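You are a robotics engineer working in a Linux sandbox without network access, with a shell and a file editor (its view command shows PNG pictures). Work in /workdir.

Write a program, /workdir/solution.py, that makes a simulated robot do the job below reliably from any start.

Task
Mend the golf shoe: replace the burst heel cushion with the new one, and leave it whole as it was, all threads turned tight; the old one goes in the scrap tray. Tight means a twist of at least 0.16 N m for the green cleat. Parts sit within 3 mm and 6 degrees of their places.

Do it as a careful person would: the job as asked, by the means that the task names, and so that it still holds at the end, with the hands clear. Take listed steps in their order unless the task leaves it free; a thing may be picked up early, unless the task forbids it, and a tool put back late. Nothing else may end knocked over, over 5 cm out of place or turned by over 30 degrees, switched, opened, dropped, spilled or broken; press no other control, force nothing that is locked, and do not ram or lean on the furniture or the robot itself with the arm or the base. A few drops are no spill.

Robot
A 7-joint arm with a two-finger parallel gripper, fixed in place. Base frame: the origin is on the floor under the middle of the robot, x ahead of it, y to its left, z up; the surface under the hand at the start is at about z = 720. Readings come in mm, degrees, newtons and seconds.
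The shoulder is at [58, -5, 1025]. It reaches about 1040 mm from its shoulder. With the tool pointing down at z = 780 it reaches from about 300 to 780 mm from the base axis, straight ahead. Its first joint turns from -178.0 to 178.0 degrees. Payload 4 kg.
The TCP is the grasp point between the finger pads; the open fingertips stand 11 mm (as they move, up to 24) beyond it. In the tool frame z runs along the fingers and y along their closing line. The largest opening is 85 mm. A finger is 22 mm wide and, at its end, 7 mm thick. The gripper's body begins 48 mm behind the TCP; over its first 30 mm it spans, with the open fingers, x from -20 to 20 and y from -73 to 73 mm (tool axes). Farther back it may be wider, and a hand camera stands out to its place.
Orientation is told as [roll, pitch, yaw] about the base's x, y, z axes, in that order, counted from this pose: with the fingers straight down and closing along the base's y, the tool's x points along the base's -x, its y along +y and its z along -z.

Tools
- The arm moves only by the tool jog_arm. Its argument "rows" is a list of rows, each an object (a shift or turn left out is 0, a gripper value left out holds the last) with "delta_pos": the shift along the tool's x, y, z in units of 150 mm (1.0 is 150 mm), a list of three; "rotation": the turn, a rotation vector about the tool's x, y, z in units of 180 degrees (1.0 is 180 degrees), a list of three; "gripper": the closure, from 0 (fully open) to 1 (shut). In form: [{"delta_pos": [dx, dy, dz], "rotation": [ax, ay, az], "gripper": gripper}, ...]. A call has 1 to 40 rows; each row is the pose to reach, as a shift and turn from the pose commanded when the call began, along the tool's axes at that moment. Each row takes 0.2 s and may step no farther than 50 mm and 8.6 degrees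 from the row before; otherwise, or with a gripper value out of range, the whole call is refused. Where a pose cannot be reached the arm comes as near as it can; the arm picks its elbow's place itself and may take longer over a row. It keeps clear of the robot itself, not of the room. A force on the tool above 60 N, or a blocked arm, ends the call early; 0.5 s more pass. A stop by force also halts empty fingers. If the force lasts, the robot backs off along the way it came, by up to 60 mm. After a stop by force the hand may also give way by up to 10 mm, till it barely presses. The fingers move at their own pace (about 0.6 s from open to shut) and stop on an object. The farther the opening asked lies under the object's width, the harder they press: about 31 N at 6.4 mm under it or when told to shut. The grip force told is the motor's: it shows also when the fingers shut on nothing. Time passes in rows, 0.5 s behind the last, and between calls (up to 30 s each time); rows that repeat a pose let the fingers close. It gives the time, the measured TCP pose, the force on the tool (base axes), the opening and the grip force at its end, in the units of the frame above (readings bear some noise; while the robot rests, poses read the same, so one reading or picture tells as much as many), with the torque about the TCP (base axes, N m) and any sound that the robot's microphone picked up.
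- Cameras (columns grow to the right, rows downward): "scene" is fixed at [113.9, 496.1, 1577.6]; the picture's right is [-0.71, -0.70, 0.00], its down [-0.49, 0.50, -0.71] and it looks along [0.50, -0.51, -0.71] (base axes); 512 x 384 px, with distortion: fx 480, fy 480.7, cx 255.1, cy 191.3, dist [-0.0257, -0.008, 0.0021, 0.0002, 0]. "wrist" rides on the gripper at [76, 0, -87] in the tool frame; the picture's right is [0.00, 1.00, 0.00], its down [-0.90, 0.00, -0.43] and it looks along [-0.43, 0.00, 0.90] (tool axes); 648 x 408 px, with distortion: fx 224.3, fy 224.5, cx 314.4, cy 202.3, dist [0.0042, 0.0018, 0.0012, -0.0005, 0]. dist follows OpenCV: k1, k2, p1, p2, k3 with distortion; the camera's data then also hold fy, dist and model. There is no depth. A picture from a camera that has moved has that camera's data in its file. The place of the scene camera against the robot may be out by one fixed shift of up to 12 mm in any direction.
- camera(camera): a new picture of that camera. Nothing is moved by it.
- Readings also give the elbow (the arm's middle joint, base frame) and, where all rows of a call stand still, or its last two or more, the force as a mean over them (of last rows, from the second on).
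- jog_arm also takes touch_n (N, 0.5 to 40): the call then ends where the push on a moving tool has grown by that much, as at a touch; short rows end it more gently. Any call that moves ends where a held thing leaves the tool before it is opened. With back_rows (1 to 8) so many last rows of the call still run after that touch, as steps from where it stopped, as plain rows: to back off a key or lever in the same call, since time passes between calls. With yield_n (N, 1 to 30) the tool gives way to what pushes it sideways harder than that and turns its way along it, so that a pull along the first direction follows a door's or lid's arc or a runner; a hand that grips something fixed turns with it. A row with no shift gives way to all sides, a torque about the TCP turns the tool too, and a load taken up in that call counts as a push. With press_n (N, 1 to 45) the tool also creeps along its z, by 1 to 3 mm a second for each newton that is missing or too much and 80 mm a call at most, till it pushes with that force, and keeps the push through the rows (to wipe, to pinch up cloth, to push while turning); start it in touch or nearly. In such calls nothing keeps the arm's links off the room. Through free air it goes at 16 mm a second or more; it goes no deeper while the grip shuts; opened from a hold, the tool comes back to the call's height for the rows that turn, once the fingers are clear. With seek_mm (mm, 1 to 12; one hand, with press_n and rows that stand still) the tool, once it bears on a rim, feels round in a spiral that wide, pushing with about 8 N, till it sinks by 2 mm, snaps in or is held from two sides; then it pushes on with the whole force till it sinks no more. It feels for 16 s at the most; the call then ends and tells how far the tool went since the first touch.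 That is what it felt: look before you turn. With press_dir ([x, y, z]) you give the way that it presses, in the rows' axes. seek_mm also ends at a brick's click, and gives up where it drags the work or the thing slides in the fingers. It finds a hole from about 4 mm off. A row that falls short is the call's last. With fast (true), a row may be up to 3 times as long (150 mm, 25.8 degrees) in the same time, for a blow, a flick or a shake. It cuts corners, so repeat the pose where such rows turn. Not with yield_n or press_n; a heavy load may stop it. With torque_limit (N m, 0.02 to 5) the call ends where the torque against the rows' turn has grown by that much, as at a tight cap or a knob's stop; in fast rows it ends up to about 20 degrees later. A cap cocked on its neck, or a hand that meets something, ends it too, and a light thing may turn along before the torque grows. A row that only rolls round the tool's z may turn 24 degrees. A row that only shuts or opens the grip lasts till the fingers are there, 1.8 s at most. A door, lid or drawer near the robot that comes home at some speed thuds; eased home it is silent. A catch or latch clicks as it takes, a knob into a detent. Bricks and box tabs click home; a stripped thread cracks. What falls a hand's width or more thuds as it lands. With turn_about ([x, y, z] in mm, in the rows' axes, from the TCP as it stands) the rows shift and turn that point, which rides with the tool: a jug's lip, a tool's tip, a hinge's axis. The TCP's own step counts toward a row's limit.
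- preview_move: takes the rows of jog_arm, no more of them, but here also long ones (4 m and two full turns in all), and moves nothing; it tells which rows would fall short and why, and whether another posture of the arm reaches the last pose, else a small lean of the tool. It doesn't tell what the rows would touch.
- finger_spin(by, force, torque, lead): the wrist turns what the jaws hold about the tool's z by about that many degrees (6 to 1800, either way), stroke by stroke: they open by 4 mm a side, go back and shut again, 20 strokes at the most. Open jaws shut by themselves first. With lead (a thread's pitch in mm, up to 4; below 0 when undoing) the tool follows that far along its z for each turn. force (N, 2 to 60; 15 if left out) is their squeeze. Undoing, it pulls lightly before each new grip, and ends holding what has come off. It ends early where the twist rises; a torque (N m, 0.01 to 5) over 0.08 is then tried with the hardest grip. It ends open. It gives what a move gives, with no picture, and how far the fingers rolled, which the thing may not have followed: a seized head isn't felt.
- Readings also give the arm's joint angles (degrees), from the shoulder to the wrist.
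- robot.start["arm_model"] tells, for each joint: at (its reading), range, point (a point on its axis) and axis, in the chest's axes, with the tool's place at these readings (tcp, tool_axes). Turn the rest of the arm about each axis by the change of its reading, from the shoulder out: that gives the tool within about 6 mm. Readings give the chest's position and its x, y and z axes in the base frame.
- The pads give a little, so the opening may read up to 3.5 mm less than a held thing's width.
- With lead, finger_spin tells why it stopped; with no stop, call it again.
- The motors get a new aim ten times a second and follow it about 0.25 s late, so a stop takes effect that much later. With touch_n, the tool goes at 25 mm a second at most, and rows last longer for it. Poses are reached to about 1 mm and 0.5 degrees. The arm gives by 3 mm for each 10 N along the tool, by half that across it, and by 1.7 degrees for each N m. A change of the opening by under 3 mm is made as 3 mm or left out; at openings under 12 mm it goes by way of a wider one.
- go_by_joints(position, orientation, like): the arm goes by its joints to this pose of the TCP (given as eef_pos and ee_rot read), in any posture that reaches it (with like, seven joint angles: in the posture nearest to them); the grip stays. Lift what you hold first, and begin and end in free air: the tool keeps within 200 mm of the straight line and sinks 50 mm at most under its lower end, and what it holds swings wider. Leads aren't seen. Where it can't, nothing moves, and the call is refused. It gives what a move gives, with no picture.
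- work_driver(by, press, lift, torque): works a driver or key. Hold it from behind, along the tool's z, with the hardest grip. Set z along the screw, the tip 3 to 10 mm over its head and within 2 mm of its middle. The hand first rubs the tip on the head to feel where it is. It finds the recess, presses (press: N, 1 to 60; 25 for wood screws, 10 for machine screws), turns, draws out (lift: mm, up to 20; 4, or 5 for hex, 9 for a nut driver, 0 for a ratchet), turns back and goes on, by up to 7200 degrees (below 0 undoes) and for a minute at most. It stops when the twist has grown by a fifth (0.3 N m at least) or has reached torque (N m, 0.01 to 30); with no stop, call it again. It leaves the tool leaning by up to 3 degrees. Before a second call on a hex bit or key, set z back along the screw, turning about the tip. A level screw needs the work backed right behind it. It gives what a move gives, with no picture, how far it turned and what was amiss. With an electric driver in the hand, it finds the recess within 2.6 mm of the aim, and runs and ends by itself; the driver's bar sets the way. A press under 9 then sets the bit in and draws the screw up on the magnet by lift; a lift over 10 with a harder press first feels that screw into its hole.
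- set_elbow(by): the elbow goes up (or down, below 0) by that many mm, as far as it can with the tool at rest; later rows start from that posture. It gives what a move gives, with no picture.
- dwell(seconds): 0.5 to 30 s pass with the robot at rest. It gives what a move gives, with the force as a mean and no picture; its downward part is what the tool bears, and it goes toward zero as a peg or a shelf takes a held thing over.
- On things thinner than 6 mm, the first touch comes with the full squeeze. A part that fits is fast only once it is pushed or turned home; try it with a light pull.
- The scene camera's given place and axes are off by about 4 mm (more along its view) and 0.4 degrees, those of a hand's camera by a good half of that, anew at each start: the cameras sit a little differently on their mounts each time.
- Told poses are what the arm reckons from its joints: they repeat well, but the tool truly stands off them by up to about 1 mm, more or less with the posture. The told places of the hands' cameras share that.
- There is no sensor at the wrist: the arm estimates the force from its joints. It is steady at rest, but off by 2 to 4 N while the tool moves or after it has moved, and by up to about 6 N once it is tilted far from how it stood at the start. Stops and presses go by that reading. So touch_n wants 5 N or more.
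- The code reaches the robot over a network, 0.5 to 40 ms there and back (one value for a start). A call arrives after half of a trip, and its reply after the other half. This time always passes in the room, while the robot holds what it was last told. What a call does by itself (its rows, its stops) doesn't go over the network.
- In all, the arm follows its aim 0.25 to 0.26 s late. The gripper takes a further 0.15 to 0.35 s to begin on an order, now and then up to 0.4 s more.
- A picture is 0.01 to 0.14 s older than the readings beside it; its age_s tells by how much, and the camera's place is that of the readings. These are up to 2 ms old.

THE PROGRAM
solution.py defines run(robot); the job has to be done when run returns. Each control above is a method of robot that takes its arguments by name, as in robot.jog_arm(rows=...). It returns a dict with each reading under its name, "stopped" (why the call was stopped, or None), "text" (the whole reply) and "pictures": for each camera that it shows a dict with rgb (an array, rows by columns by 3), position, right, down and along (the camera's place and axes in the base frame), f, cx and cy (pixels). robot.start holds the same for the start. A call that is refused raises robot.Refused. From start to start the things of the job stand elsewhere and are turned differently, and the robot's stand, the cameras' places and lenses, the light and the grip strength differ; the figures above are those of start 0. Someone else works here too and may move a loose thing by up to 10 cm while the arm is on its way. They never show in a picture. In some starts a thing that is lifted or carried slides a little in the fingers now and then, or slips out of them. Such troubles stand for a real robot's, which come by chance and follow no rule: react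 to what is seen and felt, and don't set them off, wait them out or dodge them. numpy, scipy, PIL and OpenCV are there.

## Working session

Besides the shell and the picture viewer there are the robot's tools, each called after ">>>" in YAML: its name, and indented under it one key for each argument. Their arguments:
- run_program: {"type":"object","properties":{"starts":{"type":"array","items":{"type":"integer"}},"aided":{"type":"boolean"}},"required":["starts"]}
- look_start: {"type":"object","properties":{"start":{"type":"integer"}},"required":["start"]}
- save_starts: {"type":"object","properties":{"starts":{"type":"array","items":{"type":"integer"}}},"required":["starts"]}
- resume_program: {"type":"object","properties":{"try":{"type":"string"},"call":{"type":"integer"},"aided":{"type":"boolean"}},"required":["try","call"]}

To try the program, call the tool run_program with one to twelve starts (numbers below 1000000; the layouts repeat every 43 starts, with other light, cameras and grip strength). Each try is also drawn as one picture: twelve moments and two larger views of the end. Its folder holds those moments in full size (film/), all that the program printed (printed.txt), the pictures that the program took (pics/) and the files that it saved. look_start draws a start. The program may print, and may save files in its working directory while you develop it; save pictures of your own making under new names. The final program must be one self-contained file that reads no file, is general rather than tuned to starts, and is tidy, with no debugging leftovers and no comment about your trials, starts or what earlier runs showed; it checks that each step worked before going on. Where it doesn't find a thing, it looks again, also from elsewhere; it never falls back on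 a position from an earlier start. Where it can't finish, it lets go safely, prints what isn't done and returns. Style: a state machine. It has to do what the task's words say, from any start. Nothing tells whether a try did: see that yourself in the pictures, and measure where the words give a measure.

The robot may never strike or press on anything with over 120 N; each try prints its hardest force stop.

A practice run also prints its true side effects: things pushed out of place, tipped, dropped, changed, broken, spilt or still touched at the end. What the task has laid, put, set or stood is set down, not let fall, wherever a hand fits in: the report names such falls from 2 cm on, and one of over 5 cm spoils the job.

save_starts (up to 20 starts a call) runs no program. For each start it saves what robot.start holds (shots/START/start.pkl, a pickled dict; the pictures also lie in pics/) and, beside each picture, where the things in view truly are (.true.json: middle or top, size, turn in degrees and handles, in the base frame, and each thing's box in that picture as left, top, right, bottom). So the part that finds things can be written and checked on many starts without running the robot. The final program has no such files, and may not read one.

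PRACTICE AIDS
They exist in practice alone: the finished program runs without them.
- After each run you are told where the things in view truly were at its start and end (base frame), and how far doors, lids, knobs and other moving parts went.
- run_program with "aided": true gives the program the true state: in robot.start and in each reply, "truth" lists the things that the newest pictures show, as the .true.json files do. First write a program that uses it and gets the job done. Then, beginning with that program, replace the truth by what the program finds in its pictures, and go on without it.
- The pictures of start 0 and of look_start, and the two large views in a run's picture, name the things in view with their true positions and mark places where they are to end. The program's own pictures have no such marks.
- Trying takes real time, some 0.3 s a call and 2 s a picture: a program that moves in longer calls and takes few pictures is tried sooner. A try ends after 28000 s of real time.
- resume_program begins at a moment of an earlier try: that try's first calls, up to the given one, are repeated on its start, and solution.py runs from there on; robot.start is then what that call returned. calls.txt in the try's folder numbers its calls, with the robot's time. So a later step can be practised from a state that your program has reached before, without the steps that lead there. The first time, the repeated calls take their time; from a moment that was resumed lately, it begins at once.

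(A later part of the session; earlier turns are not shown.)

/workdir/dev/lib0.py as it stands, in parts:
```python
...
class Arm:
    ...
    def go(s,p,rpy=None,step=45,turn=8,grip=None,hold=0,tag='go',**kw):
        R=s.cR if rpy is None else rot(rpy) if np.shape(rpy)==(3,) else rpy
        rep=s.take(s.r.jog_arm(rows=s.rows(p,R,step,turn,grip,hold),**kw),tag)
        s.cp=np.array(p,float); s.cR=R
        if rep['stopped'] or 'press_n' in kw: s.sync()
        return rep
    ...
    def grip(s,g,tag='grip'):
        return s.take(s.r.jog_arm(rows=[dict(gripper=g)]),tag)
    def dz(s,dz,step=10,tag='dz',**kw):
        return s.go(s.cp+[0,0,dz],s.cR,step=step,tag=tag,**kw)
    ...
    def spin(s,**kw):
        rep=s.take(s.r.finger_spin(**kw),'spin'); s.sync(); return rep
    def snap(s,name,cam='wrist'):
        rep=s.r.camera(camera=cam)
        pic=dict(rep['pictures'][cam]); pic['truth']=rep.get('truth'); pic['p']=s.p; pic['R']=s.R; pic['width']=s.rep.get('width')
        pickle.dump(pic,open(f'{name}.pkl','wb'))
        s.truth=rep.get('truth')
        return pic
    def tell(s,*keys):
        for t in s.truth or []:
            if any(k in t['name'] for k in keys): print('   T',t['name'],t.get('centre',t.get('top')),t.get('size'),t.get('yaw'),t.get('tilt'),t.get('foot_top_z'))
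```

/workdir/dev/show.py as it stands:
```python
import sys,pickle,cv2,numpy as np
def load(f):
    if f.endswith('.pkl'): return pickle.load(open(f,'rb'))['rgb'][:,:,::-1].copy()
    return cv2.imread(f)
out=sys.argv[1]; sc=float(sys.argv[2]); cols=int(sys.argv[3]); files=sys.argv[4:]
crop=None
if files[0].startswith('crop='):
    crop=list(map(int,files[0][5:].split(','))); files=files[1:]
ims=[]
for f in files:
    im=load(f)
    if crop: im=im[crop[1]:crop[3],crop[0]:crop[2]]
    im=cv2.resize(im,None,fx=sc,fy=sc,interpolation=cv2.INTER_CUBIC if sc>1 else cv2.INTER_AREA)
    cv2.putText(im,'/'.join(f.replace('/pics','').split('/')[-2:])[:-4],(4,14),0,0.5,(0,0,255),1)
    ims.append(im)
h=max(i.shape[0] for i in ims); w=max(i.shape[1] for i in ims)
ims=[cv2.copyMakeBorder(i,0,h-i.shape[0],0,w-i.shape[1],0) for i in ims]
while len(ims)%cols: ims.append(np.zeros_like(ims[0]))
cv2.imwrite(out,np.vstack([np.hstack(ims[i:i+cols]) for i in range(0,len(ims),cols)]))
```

>>> run_program:
  starts: [0]
  aided: true

```text
start 0: the program ran to its end; ended at 153 s after 46 calls; force stops 0; side effects: golf cleat is still touched; picture: runs/005_start0/film.png
truly, at the start (base frame, mm): new cushion middle [642.0, -120.0, 738.0], turned -132.0 degrees; orange heel wedge middle [634.0, 116.0, 868.0], turned -90.0 degrees; grey shank plate middle [634.0, 94.0, 881.0], turned -90.0 degrees; black heel tread middle [634.0, 116.0, 882.0], turned -90.0 degrees; green cleat middle [612.0, 0.0, 882.0], turned -90.0 degrees; green cleat middle [650.0, 0.0, 882.0], turned -90.0 degrees; green cleat middle [631.0, -42.0, 882.0], turned -90.0 degrees; green cleat middle [633.0, 146.0, 892.0], turned -90.0 degrees; green cleat middle [633.0, 84.0, 892.0],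 turned -90.0 degrees; scrap tray top [658.0, 350.0, 734.0], turned -90.0 degrees
truly, at the end (base frame, mm): new cushion middle [642.0, -120.0, 738.0], turned -132.0 degrees; orange heel wedge middle [634.0, 116.0, 868.0], turned -90.0 degrees; grey shank plate middle [634.0, 94.0, 881.0], turned -90.0 degrees; black heel tread middle [634.0, 116.0, 882.0], turned -90.0 degrees; green cleat middle [612.0, 0.0, 882.0], turned -90.0 degrees; green cleat middle [650.0, 0.0, 882.0], turned -90.0 degrees; green cleat middle [631.0, -42.0, 882.0], turned -90.0 degrees; green cleat middle [633.0, 146.0, 900.0], turned 19.0 degrees; green cleat middle [633.0, 84.0, 892.0], turned -90.0 degrees; scrap tray top [658.0, 350.0, 734.0], turned -90.0 degrees; golf shoe middle [633.0, 51.0, 813.0], turned -90.0 degrees; golf shoe board middle [598.0, 50.0, 725.0], turned -90.0 degrees; scrap tray middle [658.0, 350.0, 742.0], turned -90.0 degrees
 70.6, -103.0] 
   T green cleat [612.0, 0.0, 882.0] [24.0, 23.0, 12.0] -90.0 0 [876.0, 888.0]
   T green cleat [650.0, 0.0, 882.0] [24.0, 23.0, 12.0] -90.0 0 [876.0, 888.0]
   T green cleat [631.0, -42.0, 882.0] [24.0, 23.0, 12.0] -90.0 0 [876.0, 888.0]
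   T green cleat [633.0, 146.0, 892.0] [24.0, 23.0, 12.0] -90.0 0 [886.0, 898.0]
   T green cleat [633.0, 84.0, 892.0] [24.0, 23.0, 12.0] -90.0 0 [886.0, 898.0]
[spin] clock: 72.1 | p: [633.0, 145.4, 913.2] | ee_rot: [-0.3, -0.1, -89.8] | F: [0.3, 0.5, -0.8] | mean force: [0.24, 0.53, -0.66] | T: [0.02, -0.23, -0.13] | width: 34.8 | gf: 0.1 | q: [0.0, 48.5, -31.5, 63.3, 23.9, 74.5, 61.2] | fingers rolled: -360.0 | strokes: 3 
   T green cleat [612.0, 0.0, 882.0] [24.0, 23.0, 12.0] -90.0 0 [876.0, 888.0]
   T green cleat [650.0, 0.0, 882.0] [24.0, 23.0, 12.0] -90.0 0 [876.0, 888.0]
   T green cleat [631.0, -42.0, 882.0] [24.0, 23.0, 12.0] -90.0 0 [876.0, 888.0]
   T green cleat [633.0, 146.0, 893.0] [24.0, 23.0, 12.0] -90.0 0 [887.0, 899.0]
   T green cleat [633.0, 84.0, 892.0] [24.0, 23.0, 12.0] -90.0 0 [886.0, 898.0]
[spin] clock: 112.5 | p: [633.2, 146.3, 913.7] | ee_rot: [-0.4, -0.5, -90.2] | F: [-0.5, -2.1, -0.1] | mean force: [-0.5, -2.23, -0.1] | T: [0.37, -0.34, -0.11] | width: 34.8 | gf: 0.1 | q: [3.2, 47.3, -24.6, 63.1, 19.0, 73.8, 63.7] | fingers rolled: -360.0 | strokes: 4 
   T green cleat [612.0, 0.0, 882.0] [24.0, 23.0, 12.0] -90.0 0 [876.0, 888.0]
   T green cleat [650.0, 0.0, 882.0] [24.0, 23.0, 12.0] -90.0 0 [876.0, 888.0]
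   T green cleat [631.0, -42.0, 882.0] [24.0, 23.0, 12.0] -90.0 0 [876.0, 888.0]
   T green cleat [633.0, 146.0, 894.0] [24.0, 23.0, 12.0] -90.0 0 [888.0, 900.0]
   T green cleat [633.0, 84.0, 892.0] [24.0, 23.0, 12.0] -90.0 0 [886.0, 898.0]
[spin] clock: 152.6 | p: [633.0, 146.4, 919.6] | ee_rot: [-0.6, -0.1, 19.3] | F: [0.0, -1.1, -2.1] | T: [0.14, -0.11, -0.12] | width: 22.8 | gf: 30.4 | q: [-4.8, 51.3, -45.1, 63.2, 35.0, 78.0, 163.7] | fingers rolled: -470.0 | strokes: 4 | stopped: it has come off its thread and is still held STOP:it has come off its thread and is still held
   T green cleat [612.0, 0.0, 882.0] [24.0, 23.0, 12.0] -90.0 0 [876.0, 888.0]
   T green cleat [650.0, 0.0, 882.0] [24.0, 23.0, 12.0] -90.0 0 [876.0, 888.0]
   T green cleat [631.0, -42.0, 882.0] [24.0, 23.0, 12.0] -90.0 0 [876.0, 888.0]
   T green cleat [633.0, 146.0, 900.0] [24.0, 23.0, 12.0] 19.0 1 [894.0, 907.0]
   T green cleat [633.0, 84.0, 892.0] [24.0, 23.0, 12.0] -90.0 0 [886.0, 898.0]
```

```bash
cd /workdir; grep -v '   T ' runs/005_start0/printed.txt | cut -c1-300; R=runs/005_start0; cat $R/calls.txt | tail -12;  python3 dev/show.py pics/v.png 1.5 2 $R/closed.pkl $R/w24.pkl $R/b1.pkl $R/b2.pkl $R/b3.pkl $R/b6.pkl
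```

```text
[joints] clock: 2.5 | p: [560.0, 100.2, 1049.7] | ee_rot: [-0.1, 0.1, 90.0] | F: [-0.5, -1.5, 0.3] | T: [0.3, -0.54, -0.11] | width: 85.2 | gf: 0.1 | q: [11.5, 28.0, 0.4, 68.8, -0.1, 83.2, -101.2] 
[dwell] clock: 3.5 | p: [560.0, 99.9, 1050.2] | ee_rot: [-0.1, 0.0, 89.9] | F: [-0.4, -1.5, 0.0] | mean force: [-0.33, -1.51, 0.04] | T: [0.29, -0.49, -0.09] | width: 85.2 | gf: 0.0 | q: [11.4, 27.9, 0.4, 68.9, -0.2, 83.1, -101.2] 
[dwell] clock: 6.1 | p: [560.0, 99.8, 1050.1] | ee_rot: [-0.1, 0.0, 89.9] | F: [-0.4, -1.5, 0.3] | mean force: [-0.32, -1.5, 0.03] | T: [0.29, -0.48, -0.11] | width: 85.2 | gf: 0.1 | q: [11.4, 27.9, 0.4, 68.9, -0.2, 83.1, -101.2] 
[go] clock: 7.9 | p: [632.6, 116.1, 960.6] | ee_rot: [-0.1, 0.0, 89.9] | F: [0.1, 0.3, -2.1] | T: [-0.11, -0.24, -0.16] | width: 85.2 | gf: 0.0 | q: [11.9, 41.2, 1.2, 61.8, -0.8, 76.8, -101.0] 
[dwell] clock: 8.9 | p: [632.6, 116.1, 960.6] | ee_rot: [-0.1, 0.0, 89.9] | F: [0.0, 0.3, -2.1] | mean force: [0.03, 0.25, -2.08] | T: [-0.11, -0.26, -0.15] | width: 85.2 | gf: 0.1 | q: [11.9, 41.2, 1.2, 61.9, -0.8, 76.8, -101.0] 
[dwell] clock: 11.4 | p: [632.6, 116.1, 960.6] | ee_rot: [-0.1, 0.0, 89.9] | F: [0.1, 0.4, -2.1] | mean force: [0.02, 0.26, -2.08] | T: [-0.12, -0.26, -0.16] | width: 85.2 | gf: 0.0 | q: [11.9, 41.2, 1.2, 61.9, -0.8, 76.8, -101.0] 
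[go] clock: 13.5 | p: [632.7, 116.1, 940.1] | ee_rot: [-0.1, 0.0, 89.9] | F: [1.1, -0.2, 0.4] | mean force: [1.34, -0.06, 0.74] | T: [0.13, 0.01, 0.03] | width: 85.2 | gf: 0.1 | q: [12.0, 42.0, 1.3, 64.1, -0.9, 73.7, -100.9] 
[dwell] clock: 14.5 | p: [632.8, 116.1, 940.0] | ee_rot: [-0.1, 0.0, 89.9] | F: [1.0, 0.0, 0.7] | mean force: [1.06, -0.15, 0.67] | T: [0.09, -0.02, 0.03] | width: 85.2 | gf: 0.0 | q: [12.0, 42.1, 1.3, 64.1, -0.9, 73.7, -100.9] 
[fine] clock: 15.4 | p: [632.8, 116.1, 940.1] | ee_rot: [-0.1, 0.0, 89.9] | F: [0.9, -0.1, 0.8] | T: [0.1, -0.03, 0.03] | width: 85.2 | gf: 0.1 | q: [12.0, 42.1, 1.3, 64.1, -0.9, 73.7, -100.9] 
[fine] clock: 16.3 | p: [632.8, 116.1, 940.1] | ee_rot: [-0.1, 0.0, 89.9] | F: [1.1, -0.2, 0.8] | T: [0.11, -0.02, 0.03] | width: 85.2 | gf: 0.1 | q: [12.0, 42.1, 1.3, 64.1, -0.9, 73.7, -100.9] 
[fine] clock: 17.2 | p: [633.7, 115.5, 939.7] | ee_rot: [-0.1, 0.0, 89.9] | F: [0.7, -0.6, 0.0] | T: [0.13, -0.04, 0.04] | width: 85.2 | gf: 0.1 | q: [11.9, 42.1, 1.3, 64.0, -0.9, 73.8, -100.8] 
[dwell] clock: 19.7 | p: [633.7, 115.5, 939.8] | ee_rot: [-0.1, 0.0, 89.9] | F: [0.9, -0.7, 0.2] | mean force: [0.84, -0.78, 0.21] | T: [0.13, -0.02, 0.04] | width: 85.2 | gf: 0.0 | q: [11.9, 42.1, 1.3, 64.0, -0.9, 73.8, -100.8] 
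[go] clock: 20.4 | p: [633.5, 117.0, 940.3] | ee_rot: [-0.1, 0.0, 89.9] | F: [0.4, -1.1, 0.2] | T: [0.17, -0.13, -0.02] | width: 85.2 | gf: 0.0 | q: [12.0, 42.2, 1.3, 63.9, -0.9, 73.8, -101.0] 
[go] clock: 21.1 | p: [633.1, 117.8, 939.9] | ee_rot: [-0.1, 0.0, 89.9] | F: [0.7, -1.1, 0.7] | T: [0.19, -0.11, -0.06] | width: 85.2 | gf: 0.1 | q: [12.1, 42.1, 1.3, 64.0, -0.9, 73.7, -101.0] 
[go] clock: 21.8 | p: [633.1, 117.7, 940.0] | ee_rot: [-0.1, 0.0, 89.9] | F: [0.6, -1.1, 0.5] | T: [0.2, -0.11, -0.07] | width: 85.2 | gf: 0.0 | q: [12.1, 42.1, 1.3, 64.0, -0.9, 73.8, -101.0] 
[go] clock: 22.5 | p: [633.1, 117.7, 939.9] | ee_rot: [-0.1, 0.0, 89.9] | F: [0.7, -1.0, 0.6] | T: [0.18, -0.11, -0.08] | width: 85.2 | gf: 0.1 | q: [12.1, 42.1, 1.3, 64.0, -0.9, 73.7, -101.0] 
[go] clock: 23.2 | p: [633.9, 116.6, 940.1] | ee_rot: [-0.1, 0.0, 89.9] | F: [0.2, -1.5, 0.3] | T: [0.25, -0.19, -0.11] | width: 85.2 | gf: 0.0 | q: [12.0, 42.2, 1.3, 63.9, -0.9, 73.8, -100.9] 
[go] clock: 23.9 | p: [633.8, 116.7, 939.8] | ee_rot: [-0.1, 0.0, 89.9] | F: [0.3, -1.4, 0.1] | T: [0.24, -0.17, -0.11] | width: 85.2 | gf: 0.1 | q: [12.0, 42.2, 1.3, 63.9, -0.9, 73.8, -100.9] 
[grip] clock: 26.1 | p: [633.8, 116.6, 939.9] | ee_rot: [-0.1, 0.0, 89.9] | F: [0.3, -1.4, 0.3] | mean force: [0.2, -1.42, 0.17] | T: [0.23, -0.17, -0.11] | width: 0.0 | gf: 24.2 | q: [12.0, 42.2, 1.3, 63.9, -0.9, 73.8, -100.9] 
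[go] clock: 26.9 | p: [633.4, 115.8, 924.8] | ee_rot: [-0.1, 0.0, 89.9] | F: [-0.2, -0.1, -0.1] | T: [0.04, -0.25, -0.12] | width: 0.0 | gf: 23.8 | q: [12.0, 42.8, 1.4, 65.6, -1.0, 71.5, -100.8] 
[dz] clock: 29.6 | p: [633.5, 115.8, 910.4] | ee_rot: [-0.1, 0.0, 89.9] | F: [0.0, -0.2, 0.9] | T: [0.06, -0.24, 0.14] | width: 0.0 | gf: 21.1 | q: [12.1, 43.5, 1.5, 66.9, -1.1, 69.5, -100.7] | stopped in row 11: the force on the tool changed by as much as was asked; the commanded pose now lies on t
[dwell] clock: 30.6 | p: [633.7, 115.8, 910.5] | ee_rot: [-0.1, 0.0, 89.9] | F: [0.3, -0.1, 0.0] | mean force: [0.23, -0.25, 0.24] | T: [0.01, -0.27, 0.12] | width: 0.0 | gf: 24.3 | q: [12.1, 43.5, 1.5, 66.9, -1.1, 69.4, -100.7] 
[dz] clock: 31.5 | p: [633.3, 115.7, 925.7] | ee_rot: [-0.2, 0.0, 89.9] | F: [0.3, -1.2, -0.5] | T: [0.2, -0.26, -0.18] | width: 0.0 | gf: 24.3 | q: [12.1, 42.6, 1.6, 65.7, -1.1, 71.5, -100.7] 
[grip] clock: 32.8 | p: [632.9, 115.6, 924.8] | ee_rot: [-0.2, 0.0, 89.9] | F: [0.3, -1.4, -0.2] | mean force: [0.4, -1.41, -0.28] | T: [0.14, -0.21, -0.14] | width: 24.0 | gf: 0.0 | q: [12.1, 42.7, 1.6, 65.8, -1.1, 71.4, -100.7] 
[dz] clock: 35.7 | p: [633.2, 116.4, 910.8] | ee_rot: [-0.1, 0.0, 89.9] | F: [0.1, -1.0, -1.3] | T: [-0.02, -0.1, -0.13] | width: 24.0 | gf: 0.5 | q: [12.2, 43.5, 1.8, 67.0, -1.3, 69.4, -100.6] | stopped in row 12: the force on the tool changed by as much as was asked; the commanded pose now lies on
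[dwell] clock: 36.8 | p: [633.3, 116.4, 910.9] | ee_rot: [-0.2, 0.0, 89.9] | F: [0.3, -0.9, -1.8] | mean force: [0.15, -1.03, -1.73] | T: [-0.02, -0.09, -0.12] | width: 24.0 | gf: 0.6 | q: [12.2, 43.4, 1.8, 67.1, -1.3, 69.3, -100.6] 
[dz] clock: 37.9 | p: [633.1, 116.6, 940.5] | ee_rot: [-0.3, 0.0, 89.9] | F: [0.7, 0.8, 1.0] | T: [-0.07, -0.26, -0.2] | width: 24.0 | gf: 0.0 | q: [12.4, 41.9, 2.0, 64.2, -1.4, 73.6, -100.6] 
[grip] clock: 39.0 | p: [633.1, 116.6, 940.7] | ee_rot: [-0.3, 0.0, 89.9] | F: [0.3, 0.9, 0.9] | mean force: [0.46, 0.88, 0.79] | T: [-0.07, -0.3, -0.19] | width: 40.0 | gf: 0.0 | q: [12.4, 41.9, 2.0, 64.2, -1.3, 73.6, -100.6] 
[go] clock: 39.7 | p: [633.0, 144.7, 934.3] | ee_rot: [-0.2, 0.1, 89.9] | F: [-0.6, -1.4, -1.0] | T: [0.11, -0.06, -0.04] | width: 40.0 | gf: 0.2 | q: [15.2, 43.2, 2.2, 63.0, -1.4, 73.7, -103.3] 
[go] clock: 40.8 | p: [632.9, 146.2, 911.2] | ee_rot: [-0.1, 0.0, 90.0] | F: [-0.5, 0.0, 0.2] | T: [-0.14, -0.25, 0.02] | width: 40.0 | gf: 0.1 | q: [15.3, 44.3, 2.2, 65.2, -1.6, 70.4, -103.1] 
[fine] clock: 41.7 | p: [633.6, 145.4, 912.5] | ee_rot: [-0.2, 0.0, 90.0] | F: [0.2, -0.8, 0.0] | T: [-0.03, -0.06, -0.04] | width: 40.0 | gf: 0.0 | q: [15.2, 44.3, 2.2, 65.0, -1.6, 70.6, -103.0] 
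[fine] clock: 42.6 | p: [632.5, 146.4, 912.1] | ee_rot: [-0.2, 0.0, 90.0] | F: [0.0, -0.6, 0.5] | T: [0.05, -0.07, -0.06] | width: 40.0 | gf: 0.1 | q: [15.3, 44.2, 2.2, 65.2, -1.6, 70.4, -103.2] 
[fine] clock: 43.5 | p: [633.4, 145.6, 912.4] | ee_rot: [-0.2, 0.0, 90.0] | F: [-0.2, -0.5, 0.1] | T: [0.13, -0.09, -0.13] | width: 40.0 | gf: 0.1 | q: [15.2, 44.3, 2.2, 65.1, -1.6, 70.5, -103.1] 
[grip] clock: 44.6 | p: [633.1, 145.7, 912.4] | ee_rot: [-0.1, -0.1, 90.0] | F: [-0.9, -0.4, -0.2] | mean force: [-0.5, -0.51, 0.2] | T: [0.07, -0.13, -0.08] | width: 22.8 | gf: 30.9 | q: [15.2, 44.3, 2.2, 65.0, -1.7, 70.6, -103.0] 
[spin] clock: 72.1 | p: [633.0, 145.4, 913.2] | ee_rot: [-0.3, -0.1, -89.8] | F: [0.3, 0.5, -0.8] | mean force: [0.24, 0.53, -0.66] | T: [0.02, -0.23, -0.13] | width: 34.8 | gf: 0.1 | q: [0.0, 48.5, -31.5, 63.3, 23.9, 74.5, 61.2] | fingers rolled: -360.0 | strokes: 3 
[spin] clock: 112.5 | p: [633.2, 146.3, 913.7] | ee_rot: [-0.4, -0.5, -90.2] | F: [-0.5, -2.1, -0.1] | mean force: [-0.5, -2.23, -0.1] | T: [0.37, -0.34, -0.11] | width: 34.8 | gf: 0.1 | q: [3.2, 47.3, -24.6, 63.1, 19.0, 73.8, 63.7] | fingers rolled: -360.0 | strokes: 4 
[spin] clock: 152.6 | p: [633.0, 146.4, 919.6] | ee_rot: [-0.6, -0.1, 19.3] | F: [0.0, -1.1, -2.1] | T: [0.14, -0.11, -0.12] | width: 22.8 | gf: 30.4 | q: [-4.8, 51.3, -45.1, 63.2, 35.0, 78.0, 163.7] | fingers rolled: -470.0 | strokes: 4 | stopped: it has come off its thread and is still held STOP:i
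35 41.7 s jog_arm
36 42.6 s jog_arm
37 43.5 s jog_arm
38 43.5 s camera
39 44.6 s jog_arm
40 44.6 s camera
41 72.1 s finger_spin
42 72.1 s camera
43 112.5 s finger_spin
44 112.5 s camera
45 152.6 s finger_spin
46 152.6 s camera
```

View /workdir/pics/v.png

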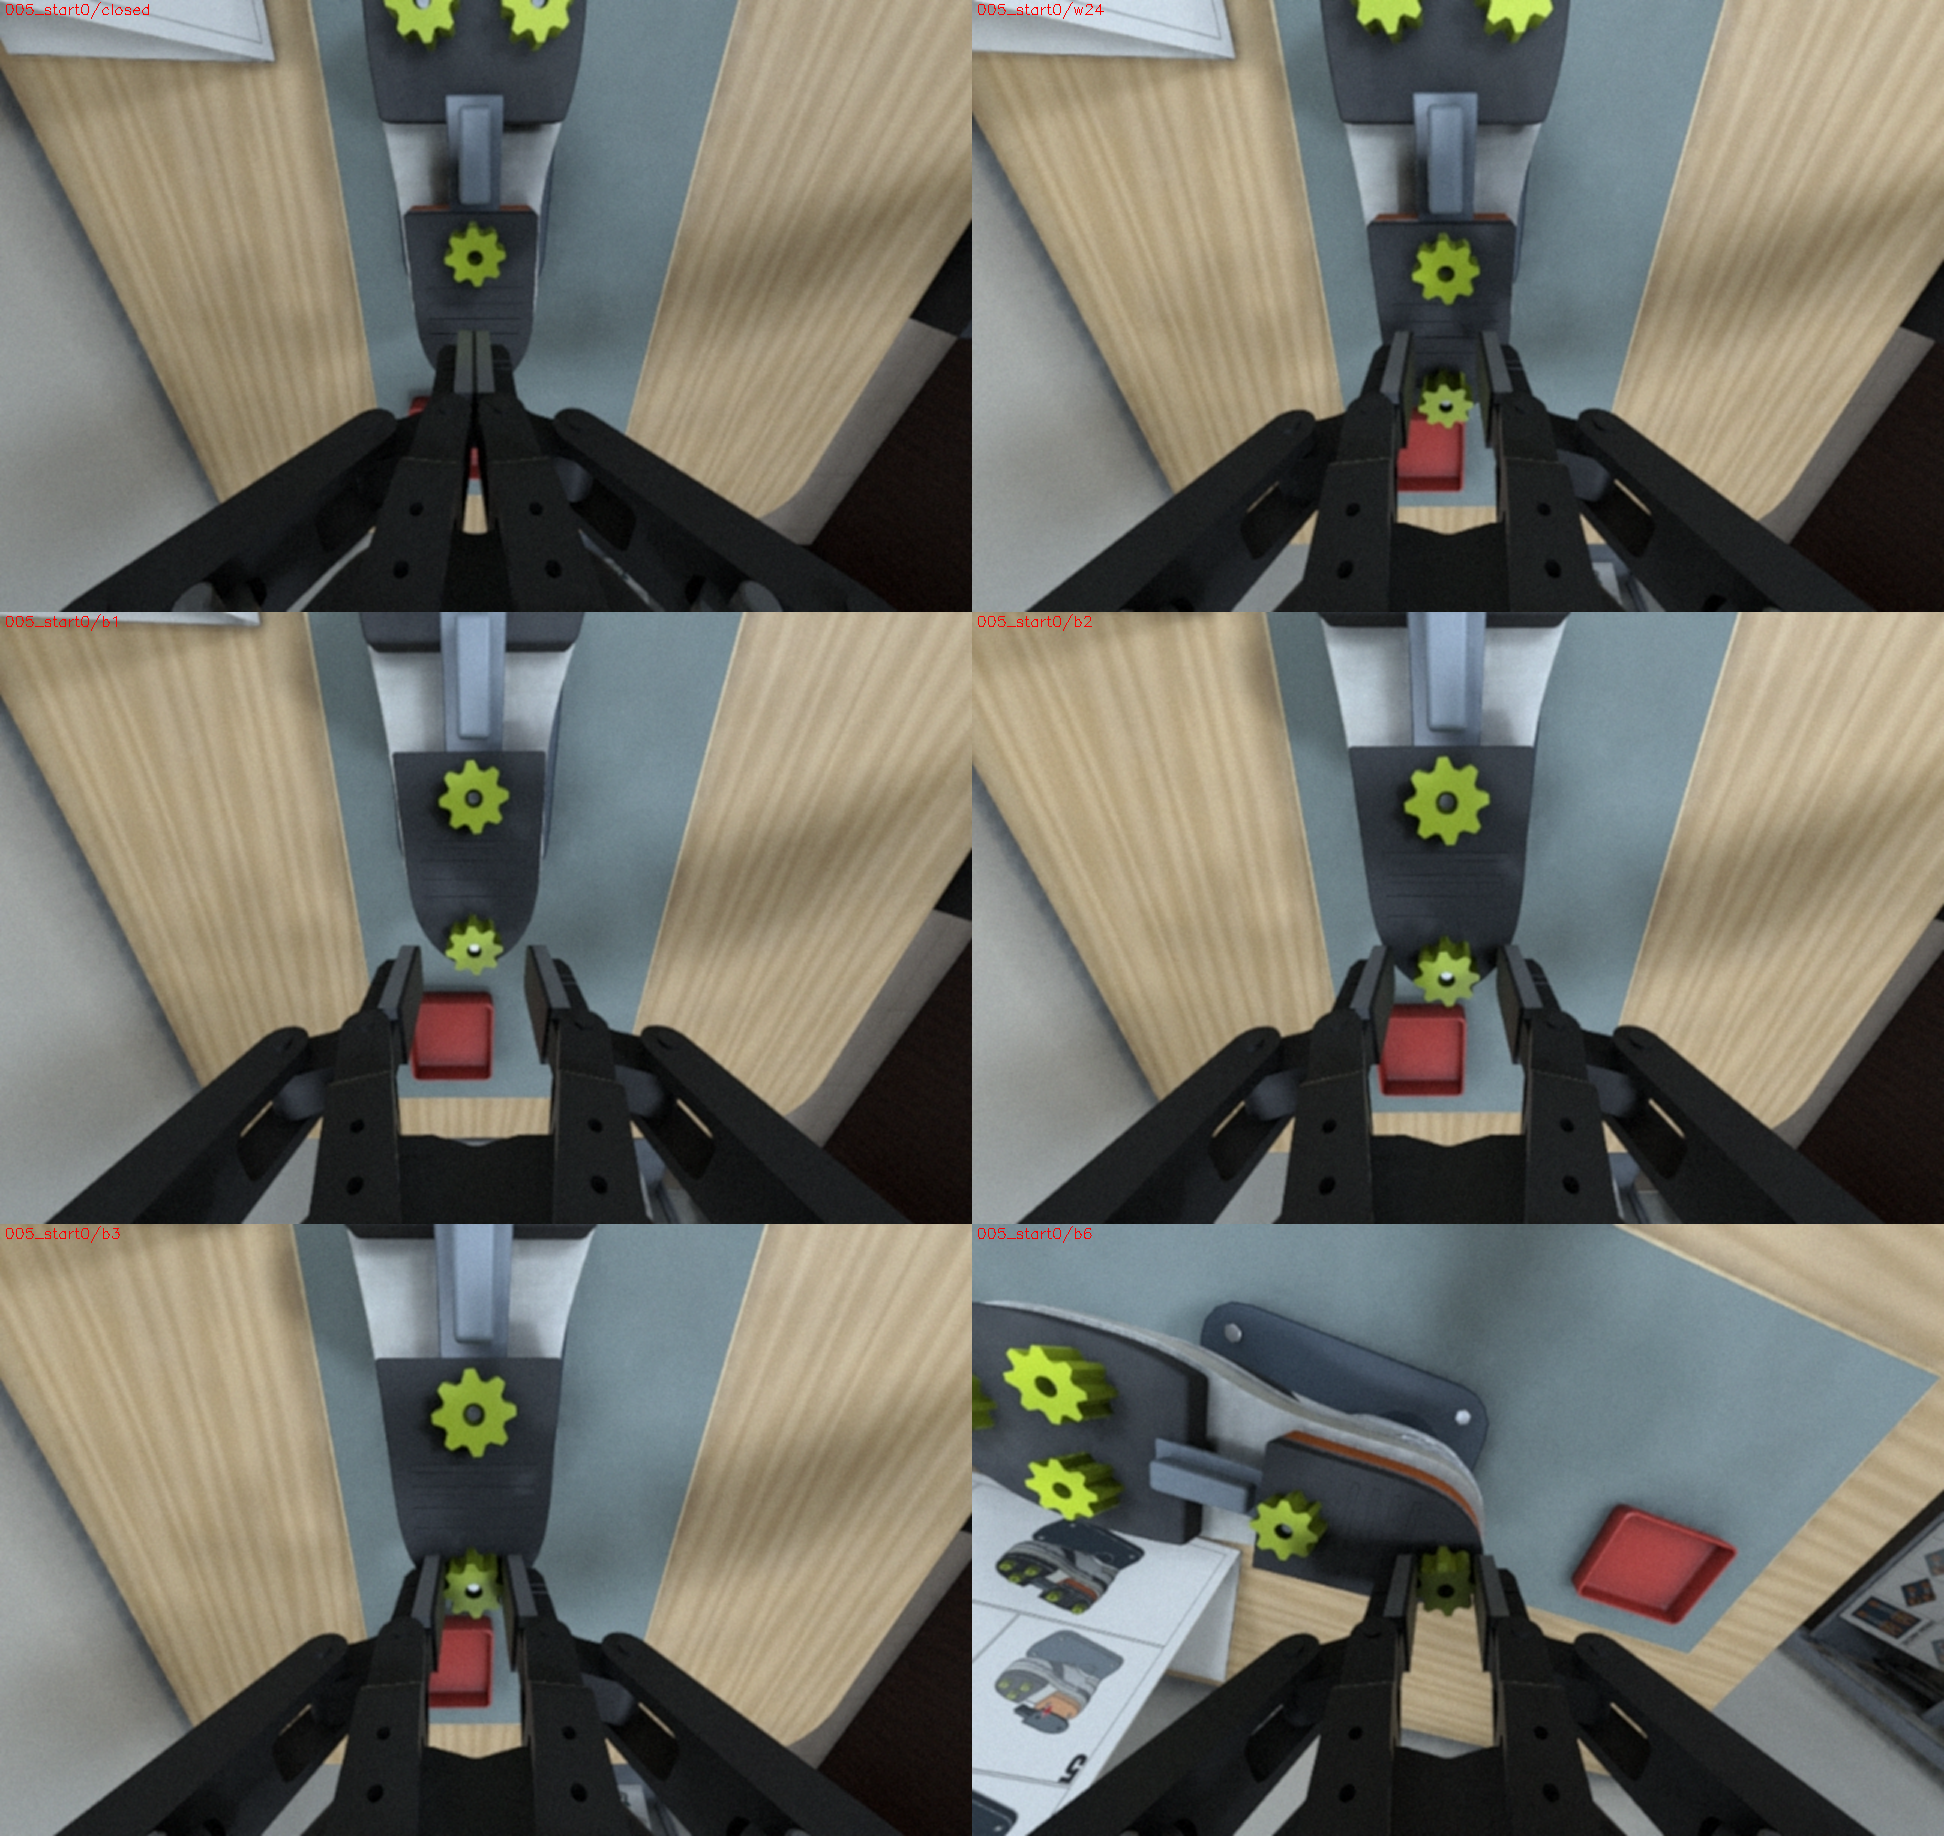

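```bash
cd /workdir; cat > dev/e1.py <<'E'
def run(robot):
    a=Arm(robot)
    a.dz(35,step=15); a.snap('c0'); a.tell('cleat')
    a.go([633,146,960],[0,0,-150]); a.go([633,146,960],[0,0,90]); a.snap('c1')
    a.go([520,280,960]); a.go([520,280,775]); a.snap('c2'); a.dz(-25,step=3,touch_n=5); a.grip(1-40/85); a.snap('c3'); a.tell('cleat')
    a.dz(40); a.snap('c4'); a.go([520,280,960])
    a.go([633,116,940]); a.snap('c5'); 
    a.go([633,84,935]);  a.go([633,84,912],step=8); a.snap('c6')
    a.grip(1.0)
    a.spin(by=-1800,lead=-1.25,torque=0.5); a.snap('c7'); a.tell('cleat')
    a.dz(35,step=15); 
E
cat dev/lib0.py dev/e1.py > solution.py
```

```text
(no output)
```

>>> resume_program:
  try: "runs/005_start0"
  call: 45
  aided: true

```text
start 0: the program ran to its end; ended at 240 s after 23 calls; force stops 0; side effects: none; picture: runs/006_start0/film.png
truly, at the start (base frame, mm): new cushion middle [642.0, -120.0, 738.0], turned -132.0 degrees; orange heel wedge middle [634.0, 116.0, 868.0], turned -90.0 degrees; grey shank plate middle [634.0, 94.0, 881.0], turned -90.0 degrees; black heel tread middle [634.0, 116.0, 882.0], turned -90.0 degrees; green cleat middle [612.0, 0.0, 882.0], turned -90.0 degrees; green cleat middle [650.0, 0.0, 882.0], turned -90.0 degrees; green cleat middle [631.0, -42.0, 882.0], turned -90.0 degrees; green cleat middle [633.0, 146.0, 892.0], turned -90.0 degrees; green cleat middle [633.0, 84.0, 892.0], turned -90.0 degrees; scrap tray top [658.0, 350.0, 734.0], turned -90.0 degrees
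truly, at the end (base frame, mm): new cushion middle [642.0, -120.0, 738.0], turned -132.0 degrees; orange heel wedge middle [634.0, 116.0, 868.0], turned -90.0 degrees; grey shank plate middle [634.0, 94.0, 881.0], turned -90.0 degrees; black heel tread middle [634.0, 116.0, 882.0], turned -90.0 degrees; green cleat middle [612.0, 0.0, 882.0], turned -90.0 degrees; green cleat middle [650.0, 0.0, 882.0], turned -90.0 degrees; green cleat middle [631.0, -42.0, 882.0], turned -90.0 degrees; green cleat middle [520.0, 279.0, 736.0], turned 90.0 degrees; green cleat middle [633.0, 84.0, 895.0], turned 10.0 degrees; scrap tray top [658.0, 350.0, 734.0], turned -90.0 degrees; golf shoe middle [633.0, 51.0, 813.0], turned -90.0 degrees; golf shoe board middle [598.0, 50.0, 725.0], turned -90.0 degrees; scrap tray middle [658.0, 350.0, 742.0], turned -90.0 degrees; leaflet middle [871.0, -225.0, 853.0], turned -91.0 degrees
3, -108.5] 
   T green cleat [612.0, 0.0, 882.0] [24.0, 23.0, 12.0] -90.0 0 [876.0, 888.0]
   T green cleat [650.0, 0.0, 882.0] [24.0, 23.0, 12.0] -90.0 0 [876.0, 888.0]
   T green cleat [631.0, -42.0, 882.0] [24.0, 23.0, 12.0] -90.0 0 [876.0, 888.0]
   T green cleat [520.0, 279.0, 736.0] [24.0, 23.0, 12.0] 90.0 0 [730.0, 742.0]
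   T green cleat [633.0, 84.0, 892.0] [24.0, 23.0, 12.0] -90.0 0 [886.0, 898.0]
[dz] clock: 170.5 | p: [519.6, 279.7, 796.2] | ee_rot: [0.1, -0.2, 90.2] | F: [-0.4, 1.9, -0.5] | T: [-0.36, -0.38, -0.33] | width: 40.0 | gf: 0.1 | q: [39.9, 46.6, 15.3, 86.1, -14.9, 49.2, -109.2] 
[go] clock: 171.8 | p: [519.2, 281.0, 960.7] | ee_rot: [-0.1, -0.2, 90.2] | F: [-1.5, -0.2, -0.6] | T: [0.05, -0.45, 0.01] | width: 40.0 | gf: 0.1 | q: [41.6, 35.1, 18.4, 74.5, -11.2, 72.0, -112.6] 
[go] clock: 173.3 | p: [633.6, 116.5, 939.9] | ee_rot: [0.2, -0.3, 90.3] | F: [-0.4, -1.1, 0.0] | T: [0.06, -0.13, -0.22] | width: 40.0 | gf: 0.0 | q: [20.1, 42.8, 18.6, 64.0, -13.3, 75.3, -92.4] 
[go] clock: 174.0 | p: [633.1, 84.8, 935.9] | ee_rot: [0.0, -0.3, 90.3] | F: [0.5, -0.5, -0.5] | T: [0.03, -0.19, -0.12] | width: 40.0 | gf: 0.1 | q: [17.4, 42.0, 18.7, 66.4, -13.2, 73.5, -89.2] 
[go] clock: 175.1 | p: [632.5, 84.8, 912.3] | ee_rot: [0.1, -0.2, 90.2] | F: [-0.8, -1.3, -0.7] | T: [0.17, -0.38, 0.02] | width: 40.0 | gf: 0.0 | q: [17.5, 43.2, 18.5, 68.7, -13.5, 70.2, -88.9] 
[grip] clock: 176.2 | p: [633.1, 84.5, 912.5] | ee_rot: [0.0, -0.2, 90.2] | F: [0.9, -1.6, -0.2] | mean force: [0.05, -1.41, -0.6] | T: [0.17, -0.42, 0.03] | width: 22.8 | gf: 31.1 | q: [17.5, 43.2, 18.5, 68.6, -13.6, 70.2, -88.9] 
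[spin] clock: 238.6 | p: [632.8, 84.1, 915.7] | ee_rot: [-0.2, -0.2, 10.2] | F: [0.6, -0.4, -0.7] | mean force: [0.63, -0.43, -0.75] | T: [-0.03, -0.18, -0.15] | width: 35.2 | gf: 0.0 | q: [-11.5, 49.5, -43.7, 67.1, 33.2, 75.2, 160.5] | fingers rolled: -820.0 | strokes: 5 
   T green cleat [612.0, 0.0, 882.0] [24.0, 23.0, 12.0] -90.0 0 [876.0, 888.0]
   T green cleat [650.0, 0.0, 882.0] [24.0, 23.0, 12.0] -90.0 0 [876.0, 888.0]
   T green cleat [631.0, -42.0, 882.0] [24.0, 23.0, 12.0] -90.0 0 [876.0, 888.0]
   T green cleat [520.0, 279.0, 736.0] [24.0, 23.0, 12.0] 90.0 0 [730.0, 742.0]
   T green cleat [633.0, 84.0, 895.0] [24.0, 23.0, 12.0] 10.0 0 [889.0, 901.0]
[dz] clock: 239.7 | p: [632.2, 84.2, 950.7] | ee_rot: [-0.2, -0.2, 10.2] | F: [0.3, -0.5, -1.7] | T: [0.13, -0.24, -0.38] | width: 35.2 | gf: 0.0 | q: [-11.2, 47.6, -44.4, 63.7, 31.9, 79.8, 161.8]
```

```bash
cd /workdir; grep -v '   T ' runs/006_start0/printed.txt | cut -c1-300 | head -12; cat > dev/e1.py <<'E'
def run(robot):
    a=Arm(robot)
    r=a.spin(by=-1800,lead=-1.25); a.snap('d0'); a.tell('cleat')
    a.dz(35,step=15); 
    a.go([633,84,960],[0,0,-150]); a.go([633,84,960],[0,0,90]); a.snap('d1')
    a.go([520,220,960]); a.go([520,220,775]); a.dz(-25,step=3,touch_n=5); a.grip(1-40/85)
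    a.dz(40); a.snap('d2'); a.go([520,220,960],grip=0)
    a.go([633,146,950]); a.snap('d3'); a.go([633,116,930]); a.snap('d4')
    a.go([633.6,108,915]); a.grip(1-72/85)
    a.go([633.6,108,885],step=6,touch_n=6); a.snap('d5')
    a.grip(1.0); a.snap('d6'); a.tell('wedge','plate','tread')
    a.dz(5,step=1,touch_n=20); a.snap('d7'); a.tell('wedge','plate','tread')
    a.dz(40,step=4,touch_n=20); a.snap('d8'); a.tell('wedge','plate','tread','cush'); a.snap('d9','scene')
E
cat dev/lib0.py dev/e1.py > solution.py; cat runs/006_start0/calls.txt | tail -5
```

```text
[dz] clock: 153.8 | p: [633.0, 146.6, 955.7] | ee_rot: [-0.6, -0.1, 19.3] | F: [1.1, 0.0, -1.3] | T: [-0.1, 0.03, -0.21] | width: 22.8 | gf: 31.0 | q: [-4.2, 49.6, -45.6, 59.2, 33.8, 82.8, 165.1] 
[go] clock: 158.8 | p: [633.6, 147.0, 960.3] | ee_rot: [-0.1, -0.1, -149.9] | F: [0.0, -0.8, -0.1] | T: [0.07, -0.39, -0.14] | width: 22.8 | gf: 30.9 | q: [10.5, 43.1, -8.2, 58.9, 5.6, 78.5, 12.5] 
[go] clock: 162.6 | p: [633.2, 146.6, 960.8] | ee_rot: [-0.2, 0.1, 90.1] | F: [-0.5, -0.5, 0.0] | T: [0.2, -0.34, -0.06] | width: 22.8 | gf: 30.9 | q: [23.1, 42.7, 19.2, 60.3, -13.0, 78.6, -96.0] 
[go] clock: 163.9 | p: [520.0, 280.0, 960.7] | ee_rot: [-0.1, -0.2, 90.2] | F: [-0.1, -1.5, -1.7] | T: [0.38, -0.14, -0.2] | width: 22.8 | gf: 30.2 | q: [41.7, 35.2, 18.9, 74.4, -11.4, 72.1, -112.4] 
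[go] clock: 165.5 | p: [519.8, 280.1, 775.9] | ee_rot: [0.0, -0.2, 90.2] | F: [0.5, -0.2, -1.8] | T: [0.09, -0.32, -0.14] | width: 22.8 | gf: 31.1 | q: [39.5, 48.5, 14.5, 86.7, -15.2, 46.6, -109.0] 
[dz] clock: 167.8 | p: [519.5, 279.7, 756.1] | ee_rot: [0.1, -0.2, 90.2] | F: [-0.6, -0.9, 0.2] | T: [-0.02, -0.3, 0.08] | width: 22.8 | gf: 31.2 | q: [39.3, 50.4, 14.1, 87.1, -15.9, 44.3, -108.5] | stopped in row 9: the force on the tool changed by as much as was asked; the commanded pose now lies 
[grip] clock: 168.9 | p: [519.5, 279.7, 756.0] | ee_rot: [0.1, -0.2, 90.2] | F: [-0.4, -0.8, -0.4] | mean force: [-0.42, -0.7, -0.24] | T: [0.02, -0.3, 0.08] | width: 40.0 | gf: 0.1 | q: [39.3, 50.5, 14.1, 87.1, -15.9, 44.3, -108.5] 
[dz] clock: 170.5 | p: [519.6, 279.7, 796.2] | ee_rot: [0.1, -0.2, 90.2] | F: [-0.4, 1.9, -0.5] | T: [-0.36, -0.38, -0.33] | width: 40.0 | gf: 0.1 | q: [39.9, 46.6, 15.3, 86.1, -14.9, 49.2, -109.2] 
[go] clock: 171.8 | p: [519.2, 281.0, 960.7] | ee_rot: [-0.1, -0.2, 90.2] | F: [-1.5, -0.2, -0.6] | T: [0.05, -0.45, 0.01] | width: 40.0 | gf: 0.1 | q: [41.6, 35.1, 18.4, 74.5, -11.2, 72.0, -112.6] 
[go] clock: 173.3 | p: [633.6, 116.5, 939.9] | ee_rot: [0.2, -0.3, 90.3] | F: [-0.4, -1.1, 0.0] | T: [0.06, -0.13, -0.22] | width: 40.0 | gf: 0.0 | q: [20.1, 42.8, 18.6, 64.0, -13.3, 75.3, -92.4] 
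[go] clock: 174.0 | p: [633.1, 84.8, 935.9] | ee_rot: [0.0, -0.3, 90.3] | F: [0.5, -0.5, -0.5] | T: [0.03, -0.19, -0.12] | width: 40.0 | gf: 0.1 | q: [17.4, 42.0, 18.7, 66.4, -13.2, 73.5, -89.2] 
[go] clock: 175.1 | p: [632.5, 84.8, 912.3] | ee_rot: [0.1, -0.2, 90.2] | F: [-0.8, -1.3, -0.7] | T: [0.17, -0.38, 0.02] | width: 40.0 | gf: 0.0 | q: [17.5, 43.2, 18.5, 68.7, -13.5, 70.2, -88.9] 
64 175.1 s camera
65 176.2 s jog_arm
66 238.6 s finger_spin
67 238.6 s camera
68 239.7 s jog_arm
```

>>> resume_program:
  try: "runs/006_start0"
  call: 66
  aided: true

```text
start 0: the program ran to its end; ended at 303 s after 28 calls; force stops 0; side effects: none; picture: runs/007_start0/film.png
truly, at the start (base frame, mm): new cushion middle [642.0, -120.0, 738.0], turned -132.0 degrees; orange heel wedge middle [634.0, 116.0, 868.0], turned -90.0 degrees; grey shank plate middle [634.0, 94.0, 881.0], turned -90.0 degrees; black heel tread middle [634.0, 116.0, 882.0], turned -90.0 degrees; green cleat middle [612.0, 0.0, 882.0], turned -90.0 degrees; green cleat middle [650.0, 0.0, 882.0], turned -90.0 degrees; green cleat middle [631.0, -42.0, 882.0], turned -90.0 degrees; green cleat middle [633.0, 146.0, 892.0], turned -90.0 degrees; green cleat middle [633.0, 84.0, 892.0], turned -90.0 degrees; scrap tray top [658.0, 350.0, 734.0], turned -90.0 degrees
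truly, at the end (base frame, mm): new cushion middle [642.0, -120.0, 738.0], turned -132.0 degrees; orange heel wedge middle [634.0, 115.0, 883.0], turned -90.0 degrees; grey shank plate middle [633.0, 95.0, 898.0], turned -91.0 degrees; black heel tread middle [634.0, 116.0, 897.0], turned -91.0 degrees; green cleat middle [612.0, 0.0, 882.0], turned -90.0 degrees; green cleat middle [650.0, 0.0, 882.0], turned -90.0 degrees; green cleat middle [631.0, -42.0, 882.0], turned -90.0 degrees; green cleat middle [520.0, 279.0, 736.0], turned 90.0 degrees; green cleat middle [520.0, 221.0, 736.0], turned 90.0 degrees; burst heel cushion middle [633.0, 115.0, 864.0], turned -90.0 degrees; scrap tray top [658.0, 350.0, 734.0], turned -90.0 degrees; golf shoe middle [633.0, 51.0, 813.0], turned -90.0 degrees; golf shoe board middle [598.0, 50.0, 725.0], turned -90.0 degrees; scrap tray middle [658.0, 350.0, 742.0], turned -90.0 degrees; leaflet middle [871.0, -225.0, 853.0], turned -91.0 degrees
] clock: 292.7 | p: [632.5, 144.7, 949.3] | ee_rot: [0.2, -0.1, 90.1] | F: [0.8, -0.9, -0.2] | T: [0.14, 0.1, -0.06] | width: 85.2 | gf: 0.1 | q: [23.7, 43.4, 20.9, 61.5, -14.7, 77.6, -94.8] 
[go] clock: 293.4 | p: [632.3, 115.9, 929.3] | ee_rot: [0.2, -0.2, 90.1] | F: [0.2, 0.4, -0.4] | T: [-0.06, -0.07, -0.13] | width: 85.2 | gf: 0.1 | q: [21.2, 43.3, 20.7, 65.5, -14.8, 73.7, -91.5] 
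[go] clock: 294.1 | p: [632.8, 107.2, 914.0] | ee_rot: [0.2, -0.1, 90.1] | F: [0.1, -1.6, -1.3] | T: [0.26, -0.13, 0.15] | width: 85.2 | gf: 0.1 | q: [20.6, 43.9, 20.6, 67.3, -15.0, 71.4, -90.4] 
[grip] clock: 295.2 | p: [632.7, 107.1, 914.5] | ee_rot: [0.2, -0.1, 90.1] | F: [0.0, -1.0, -0.7] | mean force: [0.15, -1.26, -0.86] | T: [0.15, -0.2, 0.07] | width: 72.4 | gf: 0.1 | q: [20.6, 43.9, 20.6, 67.3, -15.0, 71.4, -90.4] 
[go] clock: 296.9 | p: [633.2, 107.6, 884.2] | ee_rot: [0.2, -0.1, 90.1] | F: [0.2, -1.3, 0.4] | T: [0.25, -0.11, 0.04] | width: 72.4 | gf: 0.1 | q: [20.5, 45.7, 20.2, 69.8, -15.6, 67.4, -89.9] 
[grip] clock: 298.6 | p: [633.3, 107.5, 884.9] | ee_rot: [0.2, -0.1, 90.1] | F: [-0.3, -1.3, -0.3] | mean force: [-0.1, -1.31, 0.05] | T: [0.21, -0.13, -0.04] | width: 57.2 | gf: 30.6 | q: [20.5, 45.6, 20.2, 69.8, -15.6, 67.4, -89.9] 
   T orange heel wedge [634.0, 116.0, 869.0] [93.0, 58.0, 14.0] -90.0 0 [861.0, 876.0]
   T grey shank plate [634.0, 94.0, 882.0] [136.0, 58.0, 12.0] -90.0 0 [875.0, 888.0]
   T black heel tread [634.0, 116.0, 883.0] [93.0, 58.0, 8.0] -90.0 0 [878.0, 887.0]
[dz] clock: 300.1 | p: [633.0, 107.2, 889.4] | ee_rot: [0.2, -0.1, 90.1] | F: [-0.8, -1.8, -2.4] | T: [0.4, -0.16, -0.15] | width: 57.2 | gf: 30.9 | q: [20.6, 45.3, 20.3, 69.5, -15.5, 68.0, -89.9] 
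   T orange heel wedge [633.0, 116.0, 873.0] [93.0, 58.0, 14.0] -90.0 0 [866.0, 880.0]
   T grey shank plate [633.0, 94.0, 886.0] [136.0, 58.0, 12.0] -90.0 0 [880.0, 892.0]
   T black heel tread [633.0, 115.0, 887.0] [93.0, 58.0, 8.0] -90.0 0 [883.0, 891.0]
[dz] clock: 302.6 | p: [633.1, 107.6, 930.1] | ee_rot: [0.1, -0.1, 90.1] | F: [-1.3, -0.8, -2.7] | T: [0.22, -0.52, -0.26] | width: 57.2 | gf: 0.2 | q: [20.6, 43.1, 20.8, 65.8, -14.8, 73.6, -90.7] 
   T new cushion [642.0, -120.0, 738.0] [36.0, 34.0, 16.0] -132.0 0 [730.0, 747.0]
   T orange heel wedge [634.0, 116.0, 886.0] [93.0, 58.0, 14.0] -91.0 6 [873.0, 899.0]
   T grey shank plate [633.0, 95.0, 901.0] [136.0, 58.0, 12.0] -91.0 6 [888.0, 915.0]
   T black heel tread [634.0, 117.0, 900.0] [93.0, 58.0, 8.0] -91.0 6 [891.0, 910.0]
```

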